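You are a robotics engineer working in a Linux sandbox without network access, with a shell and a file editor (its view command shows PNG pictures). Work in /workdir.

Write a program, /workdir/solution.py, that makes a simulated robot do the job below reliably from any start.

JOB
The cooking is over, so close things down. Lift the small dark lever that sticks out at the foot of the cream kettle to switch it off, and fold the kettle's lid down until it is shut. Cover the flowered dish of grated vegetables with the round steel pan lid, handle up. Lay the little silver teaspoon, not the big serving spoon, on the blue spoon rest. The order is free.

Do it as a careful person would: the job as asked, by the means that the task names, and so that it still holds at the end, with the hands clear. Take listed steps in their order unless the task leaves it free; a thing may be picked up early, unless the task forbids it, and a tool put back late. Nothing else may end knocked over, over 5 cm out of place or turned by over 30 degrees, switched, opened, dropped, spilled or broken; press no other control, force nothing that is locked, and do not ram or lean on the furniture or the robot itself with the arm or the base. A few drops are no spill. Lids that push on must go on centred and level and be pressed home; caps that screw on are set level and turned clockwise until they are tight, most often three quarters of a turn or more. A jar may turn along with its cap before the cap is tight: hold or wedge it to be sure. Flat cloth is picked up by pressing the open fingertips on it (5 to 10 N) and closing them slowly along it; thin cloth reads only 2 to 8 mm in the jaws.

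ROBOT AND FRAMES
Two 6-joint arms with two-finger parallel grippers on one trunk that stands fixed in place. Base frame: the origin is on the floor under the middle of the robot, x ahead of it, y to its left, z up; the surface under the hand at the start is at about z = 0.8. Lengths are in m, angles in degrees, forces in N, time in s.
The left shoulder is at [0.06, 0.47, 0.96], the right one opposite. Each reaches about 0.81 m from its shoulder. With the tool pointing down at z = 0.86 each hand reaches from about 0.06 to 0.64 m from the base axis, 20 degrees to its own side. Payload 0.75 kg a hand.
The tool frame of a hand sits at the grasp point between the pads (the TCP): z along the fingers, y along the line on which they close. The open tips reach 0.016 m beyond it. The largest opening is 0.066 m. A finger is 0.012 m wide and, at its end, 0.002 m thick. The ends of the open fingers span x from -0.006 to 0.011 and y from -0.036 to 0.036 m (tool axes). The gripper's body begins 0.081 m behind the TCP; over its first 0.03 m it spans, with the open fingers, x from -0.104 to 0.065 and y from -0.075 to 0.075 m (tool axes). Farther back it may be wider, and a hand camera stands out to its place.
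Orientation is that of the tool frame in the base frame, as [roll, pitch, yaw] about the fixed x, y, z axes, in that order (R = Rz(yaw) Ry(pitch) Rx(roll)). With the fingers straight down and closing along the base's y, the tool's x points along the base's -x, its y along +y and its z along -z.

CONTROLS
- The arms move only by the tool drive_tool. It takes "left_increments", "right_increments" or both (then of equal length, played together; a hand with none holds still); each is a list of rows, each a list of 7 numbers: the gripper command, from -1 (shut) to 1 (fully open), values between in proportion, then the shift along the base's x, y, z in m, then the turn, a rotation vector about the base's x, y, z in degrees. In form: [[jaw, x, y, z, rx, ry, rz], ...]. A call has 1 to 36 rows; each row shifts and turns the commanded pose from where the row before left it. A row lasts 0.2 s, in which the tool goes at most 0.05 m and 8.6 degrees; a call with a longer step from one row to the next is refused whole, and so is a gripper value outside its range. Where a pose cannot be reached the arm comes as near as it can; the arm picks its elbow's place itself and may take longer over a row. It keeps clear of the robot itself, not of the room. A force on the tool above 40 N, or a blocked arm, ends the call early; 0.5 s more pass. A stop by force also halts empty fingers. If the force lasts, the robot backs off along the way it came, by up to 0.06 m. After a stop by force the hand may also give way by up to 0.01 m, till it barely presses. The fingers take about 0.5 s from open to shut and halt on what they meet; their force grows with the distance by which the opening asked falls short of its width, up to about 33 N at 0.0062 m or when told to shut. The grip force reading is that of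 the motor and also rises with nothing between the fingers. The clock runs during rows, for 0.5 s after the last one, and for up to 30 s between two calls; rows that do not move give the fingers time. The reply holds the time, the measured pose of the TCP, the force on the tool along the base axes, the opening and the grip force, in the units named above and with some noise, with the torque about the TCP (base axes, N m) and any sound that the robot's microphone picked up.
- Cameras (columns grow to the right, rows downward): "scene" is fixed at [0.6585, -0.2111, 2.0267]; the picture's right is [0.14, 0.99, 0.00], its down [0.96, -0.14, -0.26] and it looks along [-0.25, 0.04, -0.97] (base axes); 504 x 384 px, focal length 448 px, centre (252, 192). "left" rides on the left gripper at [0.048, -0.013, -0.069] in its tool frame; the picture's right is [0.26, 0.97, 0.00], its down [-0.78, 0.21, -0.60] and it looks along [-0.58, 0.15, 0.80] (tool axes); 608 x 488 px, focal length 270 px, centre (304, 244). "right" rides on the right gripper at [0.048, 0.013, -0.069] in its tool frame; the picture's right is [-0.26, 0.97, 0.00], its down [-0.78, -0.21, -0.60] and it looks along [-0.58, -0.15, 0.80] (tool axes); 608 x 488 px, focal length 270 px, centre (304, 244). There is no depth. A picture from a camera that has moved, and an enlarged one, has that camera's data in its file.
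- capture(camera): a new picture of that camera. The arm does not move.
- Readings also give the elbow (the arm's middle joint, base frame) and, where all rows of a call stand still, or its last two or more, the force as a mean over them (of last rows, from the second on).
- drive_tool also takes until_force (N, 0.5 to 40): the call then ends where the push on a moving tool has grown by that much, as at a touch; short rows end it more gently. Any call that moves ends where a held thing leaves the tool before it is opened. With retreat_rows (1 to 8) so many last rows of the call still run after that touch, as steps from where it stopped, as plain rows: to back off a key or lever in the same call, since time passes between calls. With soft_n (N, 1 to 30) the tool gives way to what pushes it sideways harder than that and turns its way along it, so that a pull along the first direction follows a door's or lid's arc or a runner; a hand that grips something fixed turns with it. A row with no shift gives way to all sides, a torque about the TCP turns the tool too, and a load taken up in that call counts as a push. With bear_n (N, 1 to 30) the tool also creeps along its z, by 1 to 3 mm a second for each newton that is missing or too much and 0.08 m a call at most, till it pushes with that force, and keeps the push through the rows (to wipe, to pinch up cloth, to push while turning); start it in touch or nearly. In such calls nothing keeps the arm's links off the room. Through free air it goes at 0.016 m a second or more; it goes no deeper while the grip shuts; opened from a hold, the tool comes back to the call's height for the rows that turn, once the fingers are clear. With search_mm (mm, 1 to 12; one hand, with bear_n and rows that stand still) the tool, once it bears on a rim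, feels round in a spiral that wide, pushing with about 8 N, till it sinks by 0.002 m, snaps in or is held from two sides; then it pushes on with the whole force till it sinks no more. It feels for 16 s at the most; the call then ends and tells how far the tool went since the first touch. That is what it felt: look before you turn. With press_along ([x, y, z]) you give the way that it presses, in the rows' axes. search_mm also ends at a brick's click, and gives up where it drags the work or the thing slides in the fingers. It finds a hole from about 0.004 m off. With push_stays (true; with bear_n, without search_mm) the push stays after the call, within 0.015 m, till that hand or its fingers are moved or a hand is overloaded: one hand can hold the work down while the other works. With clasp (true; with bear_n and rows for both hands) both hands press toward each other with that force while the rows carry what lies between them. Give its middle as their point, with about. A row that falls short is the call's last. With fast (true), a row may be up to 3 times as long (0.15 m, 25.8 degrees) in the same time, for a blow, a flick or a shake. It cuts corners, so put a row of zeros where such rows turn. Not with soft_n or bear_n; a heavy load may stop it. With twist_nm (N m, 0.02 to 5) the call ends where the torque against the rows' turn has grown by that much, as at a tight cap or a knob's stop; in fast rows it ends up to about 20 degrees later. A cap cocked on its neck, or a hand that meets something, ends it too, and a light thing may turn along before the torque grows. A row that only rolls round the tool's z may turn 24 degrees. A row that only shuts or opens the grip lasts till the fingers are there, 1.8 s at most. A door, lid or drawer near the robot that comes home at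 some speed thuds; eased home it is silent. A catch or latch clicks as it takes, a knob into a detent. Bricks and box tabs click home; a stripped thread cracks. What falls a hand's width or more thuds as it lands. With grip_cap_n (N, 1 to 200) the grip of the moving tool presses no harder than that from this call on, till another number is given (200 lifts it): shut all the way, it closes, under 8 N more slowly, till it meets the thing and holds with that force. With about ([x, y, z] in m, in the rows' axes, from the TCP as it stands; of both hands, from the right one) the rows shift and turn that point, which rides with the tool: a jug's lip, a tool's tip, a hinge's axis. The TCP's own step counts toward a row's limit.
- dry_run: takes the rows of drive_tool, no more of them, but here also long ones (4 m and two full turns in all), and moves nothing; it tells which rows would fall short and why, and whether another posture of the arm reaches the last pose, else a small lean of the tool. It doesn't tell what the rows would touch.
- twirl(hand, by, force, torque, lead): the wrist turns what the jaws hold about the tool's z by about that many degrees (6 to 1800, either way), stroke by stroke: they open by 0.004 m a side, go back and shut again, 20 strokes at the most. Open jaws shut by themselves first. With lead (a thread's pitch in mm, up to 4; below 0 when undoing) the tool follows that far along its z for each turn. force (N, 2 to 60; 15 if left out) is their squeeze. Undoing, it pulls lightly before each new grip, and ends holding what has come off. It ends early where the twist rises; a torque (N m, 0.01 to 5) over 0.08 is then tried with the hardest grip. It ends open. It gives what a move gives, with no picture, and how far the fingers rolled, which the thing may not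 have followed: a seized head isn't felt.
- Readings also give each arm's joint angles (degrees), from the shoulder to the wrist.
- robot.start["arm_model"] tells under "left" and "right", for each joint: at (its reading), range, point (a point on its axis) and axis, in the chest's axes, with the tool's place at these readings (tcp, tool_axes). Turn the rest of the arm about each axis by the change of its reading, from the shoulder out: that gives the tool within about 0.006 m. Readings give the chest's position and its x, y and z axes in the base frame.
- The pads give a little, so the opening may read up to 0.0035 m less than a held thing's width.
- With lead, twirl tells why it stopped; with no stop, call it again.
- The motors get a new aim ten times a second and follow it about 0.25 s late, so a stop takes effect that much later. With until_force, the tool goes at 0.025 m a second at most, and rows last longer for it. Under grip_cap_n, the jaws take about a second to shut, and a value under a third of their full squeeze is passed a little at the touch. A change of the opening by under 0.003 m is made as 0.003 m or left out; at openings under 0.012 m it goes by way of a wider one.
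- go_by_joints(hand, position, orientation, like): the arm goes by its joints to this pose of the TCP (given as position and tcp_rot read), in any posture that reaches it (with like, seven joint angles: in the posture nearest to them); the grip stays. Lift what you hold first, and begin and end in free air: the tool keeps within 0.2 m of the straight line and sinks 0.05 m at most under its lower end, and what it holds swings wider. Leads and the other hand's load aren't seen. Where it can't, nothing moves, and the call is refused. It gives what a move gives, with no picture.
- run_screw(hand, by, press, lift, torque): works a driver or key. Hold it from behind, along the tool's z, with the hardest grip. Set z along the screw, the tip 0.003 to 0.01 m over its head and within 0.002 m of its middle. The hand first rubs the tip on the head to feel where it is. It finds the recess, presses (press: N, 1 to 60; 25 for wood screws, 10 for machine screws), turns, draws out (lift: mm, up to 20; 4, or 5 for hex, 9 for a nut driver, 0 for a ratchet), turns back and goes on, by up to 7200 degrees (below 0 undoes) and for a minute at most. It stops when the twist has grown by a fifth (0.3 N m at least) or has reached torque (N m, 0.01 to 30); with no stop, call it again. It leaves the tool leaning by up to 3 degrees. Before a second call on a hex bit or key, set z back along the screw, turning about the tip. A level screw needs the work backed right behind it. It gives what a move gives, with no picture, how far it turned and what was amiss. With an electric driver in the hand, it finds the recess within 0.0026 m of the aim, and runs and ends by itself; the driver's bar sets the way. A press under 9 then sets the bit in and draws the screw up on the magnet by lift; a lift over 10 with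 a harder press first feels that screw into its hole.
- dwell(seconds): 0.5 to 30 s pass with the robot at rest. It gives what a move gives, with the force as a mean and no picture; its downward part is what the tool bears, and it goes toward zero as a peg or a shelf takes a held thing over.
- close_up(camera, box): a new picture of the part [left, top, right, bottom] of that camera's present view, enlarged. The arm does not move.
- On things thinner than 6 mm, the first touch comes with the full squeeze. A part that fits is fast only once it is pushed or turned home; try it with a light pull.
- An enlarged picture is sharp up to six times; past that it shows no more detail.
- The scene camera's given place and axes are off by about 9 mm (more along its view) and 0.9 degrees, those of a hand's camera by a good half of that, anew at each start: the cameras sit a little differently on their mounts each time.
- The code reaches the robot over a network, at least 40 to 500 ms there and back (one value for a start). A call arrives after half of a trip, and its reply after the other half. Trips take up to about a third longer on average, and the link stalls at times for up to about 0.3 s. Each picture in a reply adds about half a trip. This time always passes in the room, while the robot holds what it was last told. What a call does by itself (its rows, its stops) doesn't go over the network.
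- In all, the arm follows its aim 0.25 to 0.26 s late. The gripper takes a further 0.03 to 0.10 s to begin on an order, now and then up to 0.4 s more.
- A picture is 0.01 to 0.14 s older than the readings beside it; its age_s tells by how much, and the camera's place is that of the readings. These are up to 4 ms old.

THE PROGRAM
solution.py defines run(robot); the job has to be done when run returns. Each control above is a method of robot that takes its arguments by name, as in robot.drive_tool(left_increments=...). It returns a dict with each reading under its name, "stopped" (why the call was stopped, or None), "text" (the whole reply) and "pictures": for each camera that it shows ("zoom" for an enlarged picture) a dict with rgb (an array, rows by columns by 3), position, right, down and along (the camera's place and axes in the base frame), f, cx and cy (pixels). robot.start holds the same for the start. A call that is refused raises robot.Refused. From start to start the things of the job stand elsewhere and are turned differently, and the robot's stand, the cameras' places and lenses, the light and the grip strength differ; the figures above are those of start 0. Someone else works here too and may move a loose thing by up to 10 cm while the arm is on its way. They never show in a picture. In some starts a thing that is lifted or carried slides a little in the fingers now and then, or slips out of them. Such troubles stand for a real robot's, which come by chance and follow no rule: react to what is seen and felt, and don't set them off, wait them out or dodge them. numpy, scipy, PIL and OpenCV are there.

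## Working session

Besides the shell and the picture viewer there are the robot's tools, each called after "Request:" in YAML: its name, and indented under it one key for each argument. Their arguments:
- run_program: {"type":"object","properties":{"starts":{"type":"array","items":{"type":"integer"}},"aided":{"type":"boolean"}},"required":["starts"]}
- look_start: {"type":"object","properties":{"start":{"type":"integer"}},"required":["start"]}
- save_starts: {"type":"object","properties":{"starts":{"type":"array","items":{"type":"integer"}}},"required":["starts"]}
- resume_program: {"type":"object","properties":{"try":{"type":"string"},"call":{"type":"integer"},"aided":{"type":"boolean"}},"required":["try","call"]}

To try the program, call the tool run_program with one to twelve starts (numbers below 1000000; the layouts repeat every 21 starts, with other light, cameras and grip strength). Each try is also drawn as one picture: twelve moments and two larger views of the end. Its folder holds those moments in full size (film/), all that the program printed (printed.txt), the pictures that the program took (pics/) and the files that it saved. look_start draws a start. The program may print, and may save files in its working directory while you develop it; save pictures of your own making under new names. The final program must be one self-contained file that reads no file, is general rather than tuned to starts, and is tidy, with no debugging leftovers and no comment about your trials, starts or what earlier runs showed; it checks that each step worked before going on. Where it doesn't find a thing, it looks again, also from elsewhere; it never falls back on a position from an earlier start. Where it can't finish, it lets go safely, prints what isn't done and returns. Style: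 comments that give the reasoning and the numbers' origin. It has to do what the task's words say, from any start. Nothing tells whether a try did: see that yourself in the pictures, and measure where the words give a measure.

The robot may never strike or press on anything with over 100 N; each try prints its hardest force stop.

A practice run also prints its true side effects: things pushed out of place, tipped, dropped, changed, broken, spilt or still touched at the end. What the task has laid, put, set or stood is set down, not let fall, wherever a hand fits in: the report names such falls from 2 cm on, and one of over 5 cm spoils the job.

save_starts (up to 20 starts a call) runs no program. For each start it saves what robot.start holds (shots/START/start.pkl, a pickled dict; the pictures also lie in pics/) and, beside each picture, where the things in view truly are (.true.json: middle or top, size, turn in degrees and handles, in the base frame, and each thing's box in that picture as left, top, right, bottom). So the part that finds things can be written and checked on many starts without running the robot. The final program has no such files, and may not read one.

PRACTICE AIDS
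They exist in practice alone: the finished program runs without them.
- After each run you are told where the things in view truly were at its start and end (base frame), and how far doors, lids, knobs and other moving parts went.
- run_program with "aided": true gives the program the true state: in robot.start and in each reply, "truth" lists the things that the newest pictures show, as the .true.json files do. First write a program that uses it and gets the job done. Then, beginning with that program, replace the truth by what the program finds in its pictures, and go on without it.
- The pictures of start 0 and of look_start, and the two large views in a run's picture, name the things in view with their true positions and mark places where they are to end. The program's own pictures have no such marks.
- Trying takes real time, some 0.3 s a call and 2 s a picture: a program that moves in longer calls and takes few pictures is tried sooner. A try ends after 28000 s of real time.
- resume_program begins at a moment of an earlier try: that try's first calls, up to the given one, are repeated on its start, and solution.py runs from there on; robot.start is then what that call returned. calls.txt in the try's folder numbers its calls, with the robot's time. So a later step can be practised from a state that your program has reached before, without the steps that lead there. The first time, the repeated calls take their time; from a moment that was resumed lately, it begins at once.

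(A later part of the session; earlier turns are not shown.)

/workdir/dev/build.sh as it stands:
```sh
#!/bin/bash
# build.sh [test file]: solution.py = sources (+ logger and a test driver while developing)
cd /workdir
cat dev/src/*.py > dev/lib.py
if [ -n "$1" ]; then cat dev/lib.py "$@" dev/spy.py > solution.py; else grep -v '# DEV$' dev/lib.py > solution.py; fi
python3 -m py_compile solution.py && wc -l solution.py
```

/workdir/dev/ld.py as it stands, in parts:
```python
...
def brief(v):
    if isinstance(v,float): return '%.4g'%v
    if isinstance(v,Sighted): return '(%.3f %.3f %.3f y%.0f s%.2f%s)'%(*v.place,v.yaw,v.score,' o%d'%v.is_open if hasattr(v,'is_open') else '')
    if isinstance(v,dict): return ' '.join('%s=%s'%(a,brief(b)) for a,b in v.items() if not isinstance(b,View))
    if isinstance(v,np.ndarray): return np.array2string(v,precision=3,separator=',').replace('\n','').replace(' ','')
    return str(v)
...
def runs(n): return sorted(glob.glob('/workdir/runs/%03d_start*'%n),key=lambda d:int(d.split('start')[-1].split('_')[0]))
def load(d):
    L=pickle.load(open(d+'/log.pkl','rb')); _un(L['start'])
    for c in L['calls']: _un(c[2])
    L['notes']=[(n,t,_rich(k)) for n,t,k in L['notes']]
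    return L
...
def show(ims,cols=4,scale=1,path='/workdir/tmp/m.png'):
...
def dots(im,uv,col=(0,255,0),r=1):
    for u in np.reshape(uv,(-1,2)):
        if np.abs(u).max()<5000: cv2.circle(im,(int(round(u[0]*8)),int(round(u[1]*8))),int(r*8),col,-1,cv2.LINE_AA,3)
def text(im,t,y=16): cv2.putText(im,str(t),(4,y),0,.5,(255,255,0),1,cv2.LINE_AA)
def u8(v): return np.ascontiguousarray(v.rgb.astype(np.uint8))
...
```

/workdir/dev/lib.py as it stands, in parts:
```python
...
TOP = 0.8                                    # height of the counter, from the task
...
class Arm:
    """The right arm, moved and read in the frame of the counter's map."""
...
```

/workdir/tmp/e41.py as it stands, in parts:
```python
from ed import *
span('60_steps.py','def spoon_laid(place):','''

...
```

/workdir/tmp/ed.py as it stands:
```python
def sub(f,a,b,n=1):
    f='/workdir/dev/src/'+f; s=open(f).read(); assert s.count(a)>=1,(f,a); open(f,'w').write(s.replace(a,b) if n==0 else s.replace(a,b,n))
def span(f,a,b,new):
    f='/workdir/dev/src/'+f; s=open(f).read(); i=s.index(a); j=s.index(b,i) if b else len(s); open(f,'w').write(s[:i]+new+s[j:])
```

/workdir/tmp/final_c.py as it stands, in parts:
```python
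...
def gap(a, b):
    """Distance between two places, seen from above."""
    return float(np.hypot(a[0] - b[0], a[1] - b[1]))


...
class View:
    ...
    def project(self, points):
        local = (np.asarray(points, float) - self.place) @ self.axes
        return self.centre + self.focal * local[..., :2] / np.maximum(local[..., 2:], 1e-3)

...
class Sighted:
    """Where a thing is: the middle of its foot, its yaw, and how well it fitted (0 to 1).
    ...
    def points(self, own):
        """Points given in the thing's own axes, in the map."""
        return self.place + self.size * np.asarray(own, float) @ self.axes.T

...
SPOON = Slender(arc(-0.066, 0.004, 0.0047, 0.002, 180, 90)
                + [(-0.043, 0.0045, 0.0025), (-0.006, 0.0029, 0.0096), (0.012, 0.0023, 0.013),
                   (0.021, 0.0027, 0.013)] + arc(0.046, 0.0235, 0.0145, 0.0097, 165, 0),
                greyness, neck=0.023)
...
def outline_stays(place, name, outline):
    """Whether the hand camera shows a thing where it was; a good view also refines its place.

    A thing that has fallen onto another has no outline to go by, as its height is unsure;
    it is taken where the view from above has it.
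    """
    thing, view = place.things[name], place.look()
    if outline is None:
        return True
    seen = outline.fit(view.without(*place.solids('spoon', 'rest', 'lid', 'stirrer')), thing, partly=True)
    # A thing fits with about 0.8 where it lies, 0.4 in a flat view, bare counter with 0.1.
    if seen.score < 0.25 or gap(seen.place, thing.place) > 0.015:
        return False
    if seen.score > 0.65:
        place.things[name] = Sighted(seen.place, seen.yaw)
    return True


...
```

```bash
cd /workdir; cat dev/spy.py
```

```text
import pickle as _pk, traceback as _tb, time as _time
LOG={'calls':[],'notes':[]}
def _strip(r):
    r=dict(r)
    if r.get('pictures'): r['pictures']={k:{a:(b if a!='rgb' else cv2.imencode('.png',b)[1]) for a,b in p.items()} for k,p in r['pictures'].items()}
    return r
def _flat(v):
    if isinstance(v,View): return v.__dict__|{'_view':1,'rgb':cv2.imencode('.png',v.rgb.clip(0,255).astype(np.uint8))[1],'free':cv2.imencode('.png',v.free.astype(np.uint8))[1]}
    if isinstance(v,Sighted): return dict(v.__dict__,_sighted=1)
    if isinstance(v,dict): return {a:_flat(b) for a,b in v.items()}
    return v
def mark(tag,**k): LOG['notes'].append((len(LOG['calls']),tag,_flat(k)))
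class Spy:
    def __init__(s,r): s._r=r; s.start=r.start; s.Refused=r.Refused; s.truth={}; s._t(r.start); LOG['start']=_strip(r.start)
    def _t(s,r):
        for t in r.get('truth') or []: s.truth[t['name']]=t
    def __getattr__(s,n):
        f=getattr(s._r,n)
        def g(**k):
            try: r=f(**k)
            except s.Refused as e:
                LOG['calls'].append((n,k,{'refused':str(e)})); raise
            s._t(r); LOG['calls'].append((n,k,_strip(r))); return r
        return g
_run=run
def run(robot):
    t=_time.process_time()
    try: _run(Spy(robot))
    except Exception: print(_tb.format_exc()[-1500:])
    print('calls',len(LOG['calls']),'pics',sum(c[0] in('capture','close_up') for c in LOG['calls']),'cpu %.0f'%(_time.process_time()-t))
    _pk.dump(LOG,open('log.pkl','wb'))
```

```bash
cd /workdir; cat > tmp/mkhook.py <<'E'
import pickle,numpy as np,sys
s=pickle.load(open('/workdir/shots/%s/start.pkl'%sys.argv[1],'rb'))
p={k:(v.tolist() if isinstance(v,np.ndarray) else v) for k,v in s['pictures']['right'].items() if k!='rgb'}
s={k:v for k,v in s.items() if k not in('pictures','text','truth')}
open('/workdir/dev/t_res.py','w').write('''
STEPS = (STEPS[0],)
_S = %r
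_S['pictures'] = {'right': dict(%r, rgb=np.zeros((488, 608, 3), np.uint8))}
_init = Arm.__init__
def _init2(self, robot):
    robot.start = _S
    _init(self, robot)
Arm.__init__ = _init2
'''%(s,p))
E
python3 tmp/mkhook.py 1040; dev/build.sh dev/t_res.py; python3 -c "import solution"
```

```text
2100 solution.py
```

Request:
resume_program:
  try: "038_start1040"
  call: 1

```text
start 1040: the program ran to its end; ended at 112 s after 71 calls; force stops 0; side effects: none; picture: runs/040_start1040/film.png
truly, at the start (base frame, m): kettle switch middle [0.394, -0.025, 0.829], turned to 14.0 degrees (shut 0.0, open 14.0); kettle lid middle [0.491, -0.023, 1.072], turned to 81.7 degrees (shut 0.0, open 82.0); steel pan lid middle [0.71, -0.182, 0.817], turned -90.0 degrees; flowered bowl middle [0.51, -0.2, 0.825], turned -90.0 degrees; teaspoon middle [0.331, -0.186, 0.807], turned 152.0 degrees; spoon rest middle [0.334, -0.374, 0.814], turned -95.0 degrees; place mat middle [0.412, 0.555, 0.803], turned -90.0 degrees
truly, at the end (base frame, m): kettle switch middle [0.394, -0.025, 0.829], turned to 14.0 degrees (shut 0.0, open 14.0); kettle lid middle [0.491, -0.023, 1.072], turned to 81.7 degrees (shut 0.0, open 82.0); steel pan lid middle [0.71, -0.182, 0.817], turned -90.0 degrees; flowered bowl middle [0.51, -0.2, 0.825], turned -90.0 degrees; teaspoon middle [0.325, -0.389, 0.817], turned -96.0 degrees; spoon rest middle [0.334, -0.374, 0.814], turned -95.0 degrees; place mat middle [0.412, 0.555, 0.803], turned -90.0 degrees
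truly, parts that move: kettle switch turns from 0 (shut) to 14 (open) degrees: 14 at the start, 14 to 14 on the way, 14 at the end; kettle lid turns from 0 (shut) to 82 (open) degrees: 81.7 at the start, 81.7 to 81.7 on the way, 81.7 at the end; small plate knob turns from 0 (shut) to -250 (open) degrees: -0 at the start, -0 to -0 on the way, -0 at the end
the teaspoon on the rest: the spoon is no longer where it was
calls 71 pics 41 cpu 37
```

```bash
cd /workdir; cp tmp/final_c.py solution.py; cat > tmp/v7.py <<'E'
import sys; sys.path.insert(0,'/workdir/dev')
from ld import *
L=load(runs(int(sys.argv[1]))[0]); ims=[]
for n,t,k in L['notes']:
    if t=='survey': sp=k['things']['spoon']; print(n,brief(sp))
    if t=='pick':
        print(n,t,brief(k)); v=k['view']; im=u8(v); im[v.free<0.5]//=3
        s=Sighted(sp.place+k['d'],sp.yaw+k['yaw']); dots(im,v.project(s.points(SPOON.edge))); text(im,'%.2f'%k['score']); ims.append(im)
show(ims,3,0.8)
E
python3 tmp/v7.py 40
```

```text
13 (0.307 -0.188 0.800 y152 s0.64)
25 pick name=spoon score=0.3073 d=[0.003,-0.015,0.] yaw=-0.3663 tip=[0.303,-0.185,0.852]
37 (0.363 -0.229 0.800 y154 s0.71)
41 pick name=spoon score=0.6962 d=[-0.,0.,0.] yaw=-0.1336 tip=[0.36,-0.228,0.851]
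45 pick name=spoon score=0.7029 d=[0.004,-0.002,0.] yaw=-0.3351 tip=[0.359,-0.227,0.823]
47 pick name=spoon score=0.725 d=[-0.004,0.002,0.] yaw=0.06539 tip=[0.363,-0.23,0.803]
70 (0.297 -0.399 0.800 y260 s0.81)
```

View /workdir/tmp/m.png

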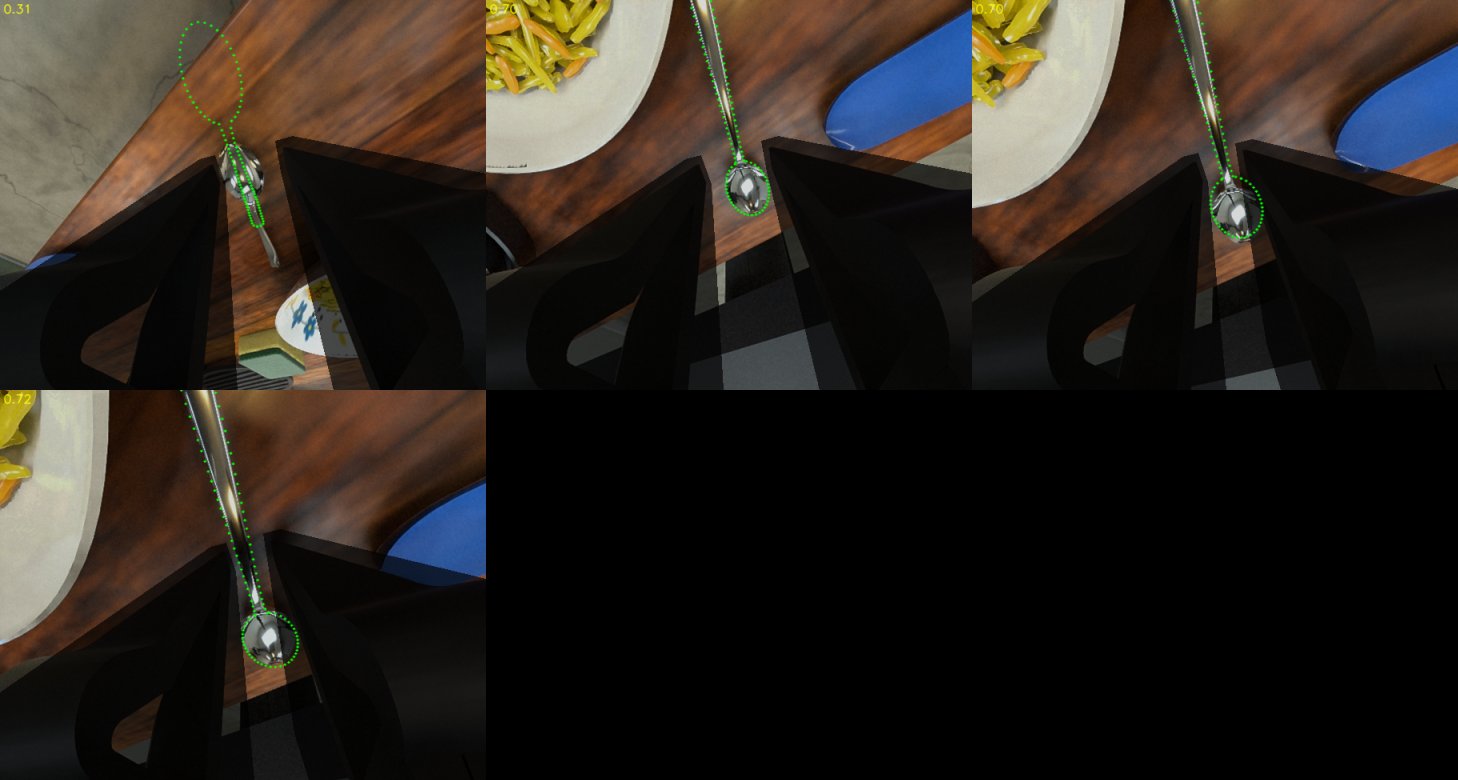

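```bash
cd /workdir; python3 - <<'E'
import sys; sys.path.insert(0,'/workdir/dev')
from ld import *
import glob,os
R={'spoon':[],'lid':[]}
for d in sorted(glob.glob('/workdir/runs/0[234]*_start*')):
    if not os.path.exists(d+'/log.pkl'): continue
    L=pickle.load(open(d+'/log.pkl','rb'))
    for n,t,k in L['notes']:
        if t=='pick': R[k['name']].append((k['view']['place'][2]-TOP,k['score'],np.linalg.norm(k['d'][:2]),os.path.basename(d)))
for name,rows in R.items():
    print(name,len(rows))
    for lo,hi in ((0,.04),(.04,.05),(.05,.06),(.06,.07),(.07,.08),(.08,.1),(.1,.12),(.12,.3)):
        r=sorted([x for x in rows if lo<=x[0]<hi],key=lambda x:x[1])
        print(' ',lo,hi,len(r),[(round(x[1],2),round(x[2],3),x[3][:3]+x[3][9:]) for x in r if x[1]<0.56][:14])
E
```

```text
spoon 363
  0 0.04 0 []
  0.04 0.05 1 []
  0.05 0.06 4 []
  0.06 0.07 5 []
  0.07 0.08 8 [(0.36, np.float64(0.001), '031211'), (0.41, np.float64(0.001), '031211'), (0.53, np.float64(0.001), '031211')]
  0.08 0.1 101 [(0.16, np.float64(0.006), '032212'), (0.16, np.float64(0.003), '031201'), (0.21, np.float64(0.002), '031205'), (0.22, np.float64(0.001), '031205'), (0.25, np.float64(0.007), '031205'), (0.26, np.float64(0.002), '031206'), (0.27, np.float64(0.001), '031205'), (0.29, np.float64(0.004), '031205'), (0.31, np.float64(0.003), '032205'), (0.31, np.float64(0.002), '031205'), (0.46, np.float64(0.002), '032203'), (0.51, np.float64(0.001), '031211')]
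  0.1 0.12 113 [(0.03, np.float64(0.012), '029200'), (0.41, np.float64(0.004), '032212'), (0.42, np.float64(0.002), '032205'), (0.47, np.float64(0.001), '031201')]
  0.12 0.3 131 [(0.02, np.float64(0.032), '021105'), (0.07, np.float64(0.022), '031206'), (0.09, np.float64(0.025), '028111'), (0.1, np.float64(0.041), '028266'), (0.13, np.float64(0.01), '021108'), (0.27, np.float64(0.025), '028261'), (0.3, np.float64(0.002), '0357'), (0.31, np.float64(0.015), '0401040'), (0.5, np.float64(0.003), '031201')]
lid 114
  0 0.04 7 [(0.18, np.float64(0.006), '021110'), (0.24, np.float64(0.01), '021110'), (0.25, np.float64(0.01), '021110'), (0.49, np.float64(0.001), '028297'), (0.53, np.float64(0.004), '021108'), (0.54, np.float64(0.001), '021113')]
  0.04 0.05 20 [(0.26, np.float64(0.015), '021109'), (0.38, np.float64(0.003), '029200'), (0.45, np.float64(0.003), '028109'), (0.56, np.float64(0.001), '0205')]
  0.05 0.06 29 [(0.34, np.float64(0.013), '021110'), (0.37, np.float64(0.013), '021110'), (0.37, np.float64(0.013), '021110'), (0.51, np.float64(0.002), '029200'), (0.52, np.float64(0.004), '028109')]
  0.06 0.07 17 [(0.55, np.float64(0.008), '021110')]
  0.07 0.08 23 []
  0.08 0.1 15 []
  0.1 0.12 3 []
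  0.12 0.3 0 []
```

```bash
cd /workdir; cat > tmp/e42.py <<'E'
from ed import *
sub('60_steps.py','''    # A thing fits with about 0.8 where it lies, 0.4 in a flat view, bare counter with 0.1.
    if seen.score < 0.25 or gap(seen.place, thing.place) > 0.015:
''','''    # A thing fits with about 0.8 where it lies, bare counter with 0.1.  Between them come flat or
    # half-hidden views, but also a spoon that was moved along itself, so a high view is doubted at first.
    least = 0.45 if view.place[2] > TOP + 0.1 and place.attempt < 2 else 0.25
    if seen.score < least or gap(seen.place, thing.place) > 0.015:
''')
E
cd tmp && python3 e42.py; cd ..; dev/build.sh; python3 tmp/unused.py; awk 'length>110' solution.py; grep -n "DEV\|mark(\|open(\|pickle" solution.py; cp solution.py tmp/final_d.py; md5sum solution.py; diff tmp/final_c.py solution.py
```

```text
2032 solution.py
unused ['__init__', '__init__', '__init__', '__init__', '__init__', '__init__', '__init__']
kettle_match unused local {'_stride'}
unused attrs []
[]
78151e6bedaa2a4f017cf6888c98bb34  solution.py
1534,1535c1534,1537
<     # A thing fits with about 0.8 where it lies, 0.4 in a flat view, bare counter with 0.1.
<     if seen.score < 0.25 or gap(seen.place, thing.place) > 0.015:
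---
>     # A thing fits with about 0.8 where it lies, bare counter with 0.1.  Between them come flat or
>     # half-hidden views, but also a spoon that was moved along itself, so a high view is doubted at first.
>     least = 0.45 if view.place[2] > TOP + 0.1 and place.attempt < 2 else 0.25
>     if seen.score < least or gap(seen.place, thing.place) > 0.015:
```

Request:
run_program:
  starts: [1042,1043,1044,1045,1046,1047,1048,1049,1050,1051,1052]

```text
start 1042: the program ran to its end; ended at 214 s after 117 calls; force stops 0; side effects: none; picture: runs/041_start1042/film.png
truly, at the start (base frame, m): kettle switch middle [0.344, 0.025, 0.829], turned to 14.0 degrees (shut 0.0, open 14.0); kettle lid middle [0.441, 0.027, 1.072], turned to 81.7 degrees (shut 0.0, open 82.0); steel pan lid middle [0.66, -0.132, 0.817], turned -90.0 degrees; flowered bowl middle [0.46, -0.15, 0.825], turned -90.0 degrees; teaspoon middle [0.274, -0.156, 0.807], turned -89.0 degrees; spoon rest middle [0.323, -0.422, 0.814], turned -125.0 degrees; place mat middle [0.362, 0.605, 0.803], turned -90.0 degrees; kettle middle [0.44, 0.049, 0.914], turned -90.0 degrees
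truly, at the end (base frame, m): kettle switch middle [0.349, 0.026, 0.838], turned to 0.0 degrees (shut 0.0, open 14.0); kettle lid middle [0.446, 0.079, 1.015], turned to -0.0 degrees (shut 0.0, open 82.0); steel pan lid middle [0.458, -0.15, 0.862], turned -69.0 degrees; flowered bowl middle [0.46, -0.15, 0.825], turned -90.0 degrees; teaspoon middle [0.312, -0.428, 0.818], turned -125.0 degrees; spoon rest middle [0.323, -0.422, 0.814], turned -125.0 degrees; place mat middle [0.362, 0.605, 0.803], turned -90.0 degrees
truly, parts that move: kettle switch turns from 0 (shut) to 14 (open) degrees: 14 at the start, -0 to 14 on the way, 0 at the end; kettle lid turns from 0 (shut) to 82 (open) degrees: 81.7 at the start, -0 to 81.8 on the way, -0 at the end; small plate knob turns from 0 (shut) to -250 (open) degrees: -0 at the start, -0 to -0 on the way, -0 at the end; large plate knob turns from 0 (shut) to -250 (open) degrees: -0 at the start, -0 to -0 on the way, -0 at the end

start 1043: the program ran to its end; ended at 272 s after 146 calls; force stops 0; side effects: none; picture: runs/041_start1043/film.png
truly, at the start (base frame, m): kettle switch middle [0.344, 0.025, 0.829], turned to 14.0 degrees (shut 0.0, open 14.0); kettle lid middle [0.441, 0.027, 1.072], turned to 81.7 degrees (shut 0.0, open 82.0); steel pan lid middle [0.66, -0.132, 0.817], turned -90.0 degrees; flowered bowl middle [0.46, -0.15, 0.825], turned -90.0 degrees; teaspoon middle [0.309, -0.144, 0.807], turned -88.0 degrees; spoon rest middle [0.333, -0.383, 0.814], turned -112.0 degrees; place mat middle [0.362, 0.605, 0.803], turned -90.0 degrees; kettle middle [0.44, 0.048, 0.914], turned -90.0 degrees
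truly, at the end (base frame, m): kettle switch middle [0.347, 0.027, 0.838], turned to 0.0 degrees (shut 0.0, open 14.0); kettle lid middle [0.445, 0.078, 1.015], turned to -0.0 degrees (shut 0.0, open 82.0); steel pan lid middle [0.459, -0.151, 0.862], turned -82.0 degrees; flowered bowl middle [0.46, -0.15, 0.825], turned -90.0 degrees; teaspoon middle [0.324, -0.39, 0.817], turned -113.0 degrees; spoon rest middle [0.333, -0.383, 0.814], turned -112.0 degrees; place mat middle [0.362, 0.605, 0.803], turned -90.0 degrees
truly, parts that move: kettle switch turns from 0 (shut) to 14 (open) degrees: 14 at the start, -0 to 14 on the way, 0 at the end; kettle lid turns from 0 (shut) to 82 (open) degrees: 81.7 at the start, -0 to 81.9 on the way, -0 at the end; small plate knob turns from 0 (shut) to -250 (open) degrees: -0 at the start, -0 to -0 on the way, -0 at the end; large plate knob turns from 0 (shut) to -250 (open) degrees: -0 at the start, -0 to -0 on the way, -0 at the end
the dish covered: stopped in row 4 (right hand): the held thing left the tool

start 1044: the program ran to its end; ended at 248 s after 116 calls; force stops 0; side effects: none; picture: runs/041_start1044/film.png
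truly, at the start (base frame, m): kettle switch middle [0.344, 0.025, 0.829], turned to 14.0 degrees (shut 0.0, open 14.0); kettle lid middle [0.441, 0.027, 1.072], turned to 81.7 degrees (shut 0.0, open 82.0); steel pan lid middle [0.66, -0.132, 0.817], turned -90.0 degrees; flowered bowl middle [0.46, -0.15, 0.825], turned -90.0 degrees; teaspoon middle [0.317, -0.135, 0.807], turned 117.0 degrees; spoon rest middle [0.339, -0.396, 0.814], turned 59.0 degrees; kettle middle [0.44, 0.048, 0.914], turned -90.0 degrees; place mat middle [0.362, 0.605, 0.803], turned -90.0 degrees
truly, at the end (base frame, m): kettle switch middle [0.349, 0.026, 0.838], turned to 0.0 degrees (shut 0.0, open 14.0); kettle lid middle [0.446, 0.078, 1.015], turned to -0.0 degrees (shut 0.0, open 82.0); steel pan lid middle [0.46, -0.151, 0.862], turned -84.0 degrees; flowered bowl middle [0.46, -0.15, 0.825], turned -90.0 degrees; teaspoon middle [0.349, -0.39, 0.817], turned 58.0 degrees; spoon rest middle [0.339, -0.396, 0.814], turned 59.0 degrees; place mat middle [0.362, 0.605, 0.803], turned -90.0 degrees
truly, parts that move: kettle switch turns from 0 (shut) to 14 (open) degrees: 14 at the start, -0 to 14 on the way, 0 at the end; kettle lid turns from 0 (shut) to 82 (open) degrees: 81.7 at the start, -0 to 81.9 on the way, -0 at the end; small plate knob turns from 0 (shut) to -250 (open) degrees: -0 at the start, -0 to -0 on the way, -0 at the end

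start 1045: the program ran to its end; ended at 234 s after 132 calls; force stops 0; side effects: none; picture: runs/041_start1045/film.png
truly, at the start (base frame, m): kettle switch middle [0.344, 0.025, 0.829], turned to 14.0 degrees (shut 0.0, open 14.0); kettle lid middle [0.441, 0.027, 1.072], turned to 81.7 degrees (shut 0.0, open 82.0); steel pan lid middle [0.66, -0.132, 0.817], turned -90.0 degrees; flowered bowl middle [0.46, -0.15, 0.825], turned -90.0 degrees; teaspoon middle [0.306, -0.17, 0.807], turned 80.0 degrees; spoon rest middle [0.354, -0.361, 0.814], turned -1.0 degrees; kettle middle [0.44, 0.048, 0.914], turned -90.0 degrees; place mat middle [0.362, 0.605, 0.803], turned -90.0 degrees
truly, at the end (base frame, m): kettle switch middle [0.348, 0.028, 0.838], turned to 0.0 degrees (shut 0.0, open 14.0); kettle lid middle [0.445, 0.079, 1.015], turned to -0.0 degrees (shut 0.0, open 82.0); steel pan lid middle [0.46, -0.15, 0.862], turned -87.0 degrees; flowered bowl middle [0.46, -0.15, 0.825], turned -90.0 degrees; teaspoon middle [0.36, -0.367, 0.817], turned 2.0 degrees; spoon rest middle [0.354, -0.361, 0.814], turned -1.0 degrees; place mat middle [0.362, 0.605, 0.803], turned -90.0 degrees
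truly, parts that move: kettle switch turns from 0 (shut) to 14 (open) degrees: 14 at the start, 0 to 14 on the way, 0 at the end; kettle lid turns from 0 (shut) to 82 (open) degrees: 81.7 at the start, -0 to 81.9 on the way, -0 at the end; small plate knob turns from 0 (shut) to -250 (open) degrees: -0 at the start, -0 to -0 on the way, -0 at the end
the teaspoon on the rest: the spoon is no longer where it was

start 1046: the program ran to its end; ended at 221 s after 129 calls; force stops 0; side effects: none; picture: runs/041_start1046/film.png
truly, at the start (base frame, m): kettle switch middle [0.344, -0.025, 0.829], turned to 14.0 degrees (shut 0.0, open 14.0); kettle lid middle [0.441, -0.023, 1.072], turned to 81.7 degrees (shut 0.0, open 82.0); steel pan lid middle [0.66, -0.182, 0.817], turned -90.0 degrees; flowered bowl middle [0.46, -0.2, 0.825], turned -90.0 degrees; teaspoon middle [0.288, -0.199, 0.807], turned -57.0 degrees; spoon rest middle [0.329, -0.42, 0.814], turned -165.0 degrees; place mat middle [0.362, 0.555, 0.803], turned -90.0 degrees; kettle middle [0.44, -0.001, 0.914], turned -90.0 degrees
truly, at the end (base frame, m): kettle switch middle [0.347, -0.023, 0.838], turned to 0.0 degrees (shut 0.0, open 14.0); kettle lid middle [0.444, 0.029, 1.015], turned to -0.0 degrees (shut 0.0, open 82.0); steel pan lid middle [0.46, -0.2, 0.862], turned -70.0 degrees; flowered bowl middle [0.46, -0.2, 0.825], turned -90.0 degrees; teaspoon middle [0.319, -0.415, 0.817], turned -165.0 degrees; spoon rest middle [0.329, -0.42, 0.814], turned -165.0 degrees; place mat middle [0.362, 0.555, 0.803], turned -90.0 degrees
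truly, parts that move: kettle switch turns from 0 (shut) to 14 (open) degrees: 14 at the start, 0 to 14 on the way, 0 at the end; kettle lid turns from 0 (shut) to 82 (open) degrees: 81.7 at the start, -0 to 81.9 on the way, -0 at the end; small plate knob turns from 0 (shut) to -250 (open) degrees: -0 at the start, -0 to -0 on the way, -0 at the end; large plate knob turns from 0 (shut) to -250 (open) degrees: -0 at the start, -0 to -0 on the way, -0 at the end

start 1047: the program ran to its end; ended at 209 s after 106 calls; force stops 0; side effects: none; picture: runs/041_start1047/film.png
truly, at the start (base frame, m): kettle switch middle [0.344, -0.025, 0.829], turned to 14.0 degrees (shut 0.0, open 14.0); kettle lid middle [0.441, -0.023, 1.072], turned to 81.7 degrees (shut 0.0, open 82.0); steel pan lid middle [0.66, -0.182, 0.817], turned -90.0 degrees; flowered bowl middle [0.46, -0.2, 0.825], turned -90.0 degrees; teaspoon middle [0.297, -0.15, 0.807], turned 54.0 degrees; spoon rest middle [0.282, -0.382, 0.814], turned 101.0 degrees; place mat middle [0.362, 0.555, 0.803], turned -90.0 degrees; kettle middle [0.44, -0.001, 0.914], turned -90.0 degrees
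truly, at the end (base frame, m): kettle switch middle [0.345, -0.021, 0.838], turned to 0.0 degrees (shut 0.0, open 14.0); kettle lid middle [0.443, 0.029, 1.015], turned to -0.0 degrees (shut 0.0, open 82.0); steel pan lid middle [0.46, -0.199, 0.862], turned -86.0 degrees; flowered bowl middle [0.46, -0.2, 0.825], turned -90.0 degrees; teaspoon middle [0.288, -0.372, 0.817], turned 100.0 degrees; spoon rest middle [0.282, -0.382, 0.814], turned 101.0 degrees; place mat middle [0.362, 0.555, 0.803], turned -90.0 degrees
truly, parts that move: kettle switch turns from 0 (shut) to 14 (open) degrees: 14 at the start, 0 to 14 on the way, 0 at the end; kettle lid turns from 0 (shut) to 82 (open) degrees: 81.7 at the start, -0 to 81.9 on the way, -0 at the end; small plate knob turns from 0 (shut) to -250 (open) degrees: -0 at the start, -0 to -0 on the way, -0 at the end

start 1048: the program ran to its end; ended at 197 s after 116 calls; force stops 0; side effects: none; picture: runs/041_start1048/film.png
truly, at the start (base frame, m): kettle switch middle [0.344, 0.025, 0.829], turned to 14.0 degrees (shut 0.0, open 14.0); kettle lid middle [0.441, 0.027, 1.072], turned to 81.7 degrees (shut 0.0, open 82.0); steel pan lid middle [0.66, -0.132, 0.817], turned -90.0 degrees; flowered bowl middle [0.458, -0.166, 0.825], turned 178.0 degrees; teaspoon middle [0.295, -0.074, 0.807], turned 100.0 degrees; spoon rest middle [0.366, -0.416, 0.814], turned 174.0 degrees; place mat middle [0.362, 0.605, 0.803], turned -90.0 degrees; kettle middle [0.44, 0.048, 0.914], turned -90.0 degrees
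truly, at the end (base frame, m): kettle switch middle [0.348, 0.027, 0.838], turned to 0.0 degrees (shut 0.0, open 14.0); kettle lid middle [0.446, 0.078, 1.015], turned to -0.0 degrees (shut 0.0, open 82.0); steel pan lid middle [0.459, -0.165, 0.862], turned -69.0 degrees; flowered bowl middle [0.458, -0.166, 0.825], turned 178.0 degrees; teaspoon middle [0.358, -0.408, 0.817], turned 173.0 degrees; spoon rest middle [0.366, -0.416, 0.814], turned 174.0 degrees; place mat middle [0.362, 0.605, 0.803], turned -90.0 degrees
truly, parts that move: kettle switch turns from 0 (shut) to 14 (open) degrees: 14 at the start, -0 to 14 on the way, 0 at the end; kettle lid turns from 0 (shut) to 82 (open) degrees: 81.7 at the start, -0 to 81.8 on the way, -0 at the end; small plate knob turns from 0 (shut) to -250 (open) degrees: -0 at the start, -0 to -0 on the way, -0 at the end; large plate knob turns from 0 (shut) to -250 (open) degrees: -0 at the start, -0 to -0 on the way, -0 at the end

start 1049: the program ran to its end; ended at 253 s after 133 calls; force stops 0; side effects: none; picture: runs/041_start1049/film.png
truly, at the start (base frame, m): kettle switch middle [0.344, 0.025, 0.829], turned to 14.0 degrees (shut 0.0, open 14.0); kettle lid middle [0.441, 0.027, 1.072], turned to 81.7 degrees (shut 0.0, open 82.0); steel pan lid middle [0.66, -0.132, 0.817], turned -90.0 degrees; flowered bowl middle [0.46, -0.15, 0.825], turned -90.0 degrees; teaspoon middle [0.265, -0.093, 0.807], turned -117.0 degrees; spoon rest middle [0.315, -0.442, 0.814], turned 33.0 degrees; place mat middle [0.362, 0.605, 0.803], turned -90.0 degrees; kettle middle [0.44, 0.048, 0.914], turned -90.0 degrees
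truly, at the end (base frame, m): kettle switch middle [0.346, 0.028, 0.838], turned to 0.0 degrees (shut 0.0, open 14.0); kettle lid middle [0.444, 0.079, 1.015], turned to -0.0 degrees (shut 0.0, open 82.0); steel pan lid middle [0.46, -0.15, 0.862], turned -66.0 degrees; flowered bowl middle [0.46, -0.15, 0.825], turned -90.0 degrees; teaspoon middle [0.326, -0.443, 0.817], turned 33.0 degrees; spoon rest middle [0.315, -0.442, 0.814], turned 33.0 degrees; place mat middle [0.362, 0.605, 0.803], turned -90.0 degrees
truly, parts that move: kettle switch turns from 0 (shut) to 14 (open) degrees: 14 at the start, -0 to 14 on the way, 0 at the end; kettle lid turns from 0 (shut) to 82 (open) degrees: 81.7 at the start, -0 to 81.8 on the way, -0 at the end; small plate knob turns from 0 (shut) to -250 (open) degrees: -0 at the start, -0 to -0 on the way, -0 at the end

start 1050: the program ran to its end; ended at 242 s after 133 calls; force stops 0; side effects: none; picture: runs/041_start1050/film.png
truly, at the start (base frame, m): kettle switch middle [0.344, -0.025, 0.829], turned to 14.0 degrees (shut 0.0, open 14.0); kettle lid middle [0.441, -0.023, 1.072], turned to 81.7 degrees (shut 0.0, open 82.0); steel pan lid middle [0.66, -0.182, 0.817], turned -90.0 degrees; flowered bowl middle [0.46, -0.2, 0.825], turned -90.0 degrees; teaspoon middle [0.281, -0.203, 0.807], turned -123.0 degrees; spoon rest middle [0.349, -0.418, 0.814], turned -77.0 degrees; kettle middle [0.44, -0.002, 0.914], turned -90.0 degrees; place mat middle [0.362, 0.555, 0.803], turned -90.0 degrees
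truly, at the end (base frame, m): kettle switch middle [0.346, -0.022, 0.838], turned to 0.0 degrees (shut 0.0, open 14.0); kettle lid middle [0.444, 0.028, 1.015], turned to -0.0 degrees (shut 0.0, open 82.0); steel pan lid middle [0.457, -0.2, 0.862], turned -67.0 degrees; flowered bowl middle [0.46, -0.2, 0.825], turned -90.0 degrees; teaspoon middle [0.345, -0.431, 0.817], turned -77.0 degrees; spoon rest middle [0.349, -0.418, 0.814], turned -77.0 degrees; place mat middle [0.362, 0.555, 0.803], turned -90.0 degrees
truly, parts that move: kettle switch turns from 0 (shut) to 14 (open) degrees: 14 at the start, -0 to 14 on the way, 0 at the end; kettle lid turns from 0 (shut) to 82 (open) degrees: 81.7 at the start, -0 to 81.8 on the way, -0 at the end; small plate knob turns from 0 (shut) to -250 (open) degrees: -0 at the start, -0 to -0 on the way, -0 at the end
the teaspoon on the rest: the spoon is no longer where it was

start 1051: the program ran to its end; ended at 243 s after 134 calls; force stops 0; side effects: none; picture: runs/041_start1051/film.png
truly, at the start (base frame, m): kettle switch middle [0.344, 0.075, 0.829], turned to 14.0 degrees (shut 0.0, open 14.0); kettle lid middle [0.441, 0.077, 1.072], turned to 81.7 degrees (shut 0.0, open 82.0); steel pan lid middle [0.66, -0.082, 0.817], turned -90.0 degrees; flowered bowl middle [0.426, -0.12, 0.825], turned 92.0 degrees; teaspoon middle [0.294, -0.045, 0.807], turned -83.0 degrees; spoon rest middle [0.369, -0.384, 0.814], turned 138.0 degrees; place mat middle [0.362, 0.655, 0.803], turned -90.0 degrees; kettle middle [0.44, 0.099, 0.914], turned -90.0 degrees
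truly, at the end (base frame, m): kettle switch middle [0.347, 0.077, 0.838], turned to 0.0 degrees (shut 0.0, open 14.0); kettle lid middle [0.445, 0.128, 1.015], turned to -0.0 degrees (shut 0.0, open 82.0); steel pan lid middle [0.426, -0.121, 0.862], turned -65.0 degrees; flowered bowl middle [0.426, -0.12, 0.825], turned 92.0 degrees; teaspoon middle [0.364, -0.375, 0.818], turned 139.0 degrees; spoon rest middle [0.369, -0.384, 0.814], turned 138.0 degrees; place mat middle [0.362, 0.655, 0.803], turned -90.0 degrees
truly, parts that move: kettle switch turns from 0 (shut) to 14 (open) degrees: 14 at the start, -0 to 14 on the way, 0 at the end; kettle lid turns from 0 (shut) to 82 (open) degrees: 81.7 at the start, -0 to 81.9 on the way, -0 at the end; small plate knob turns from 0 (shut) to -250 (open) degrees: -0 at the start, -0 to -0 on the way, -0 at the end; utensil drawer slides from 0 (shut) to 330 (open) mm: 0 at the start, 0 to 0 on the way, 0 at the end
the teaspoon on the rest: the spoon is no longer where it was

start 1052: the program ran to its end; ended at 224 s after 127 calls; force stops 0; side effects: none; picture: runs/041_start1052/film.png
truly, at the start (base frame, m): kettle switch middle [0.344, 0.075, 0.829], turned to 14.0 degrees (shut 0.0, open 14.0); kettle lid middle [0.441, 0.077, 1.072], turned to 81.7 degrees (shut 0.0, open 82.0); steel pan lid middle [0.66, -0.082, 0.817], turned -90.0 degrees; flowered bowl middle [0.46, -0.1, 0.825], turned -90.0 degrees; teaspoon middle [0.299, -0.051, 0.807], turned 111.0 degrees; spoon rest middle [0.39, -0.357, 0.814], turned -77.0 degrees; place mat middle [0.362, 0.655, 0.803], turned -90.0 degrees; kettle middle [0.44, 0.099, 0.914], turned -90.0 degrees
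truly, at the end (base frame, m): kettle switch middle [0.346, 0.077, 0.838], turned to 0.0 degrees (shut 0.0, open 14.0); kettle lid middle [0.443, 0.128, 1.015], turned to -0.0 degrees (shut 0.0, open 82.0); steel pan lid middle [0.46, -0.099, 0.862], turned -64.0 degrees; flowered bowl middle [0.46, -0.1, 0.825], turned -90.0 degrees; teaspoon middle [0.386, -0.368, 0.817], turned -77.0 degrees; spoon rest middle [0.39, -0.357, 0.814], turned -77.0 degrees; place mat middle [0.362, 0.655, 0.803], turned -90.0 degrees
truly, parts that move: kettle switch turns from 0 (shut) to 14 (open) degrees: 14 at the start, -0 to 14 on the way, 0 at the end; kettle lid turns from 0 (shut) to 82 (open) degrees: 81.7 at the start, -0 to 81.9 on the way, -0 at the end; small plate knob turns from 0 (shut) to -250 (open) degrees: -0 at the start, -0 to -0 on the way, -0 at the end; utensil drawer slides from 0 (shut) to 330 (open) mm: 0 at the start, 0 to 0 on the way, 0 at the end
```

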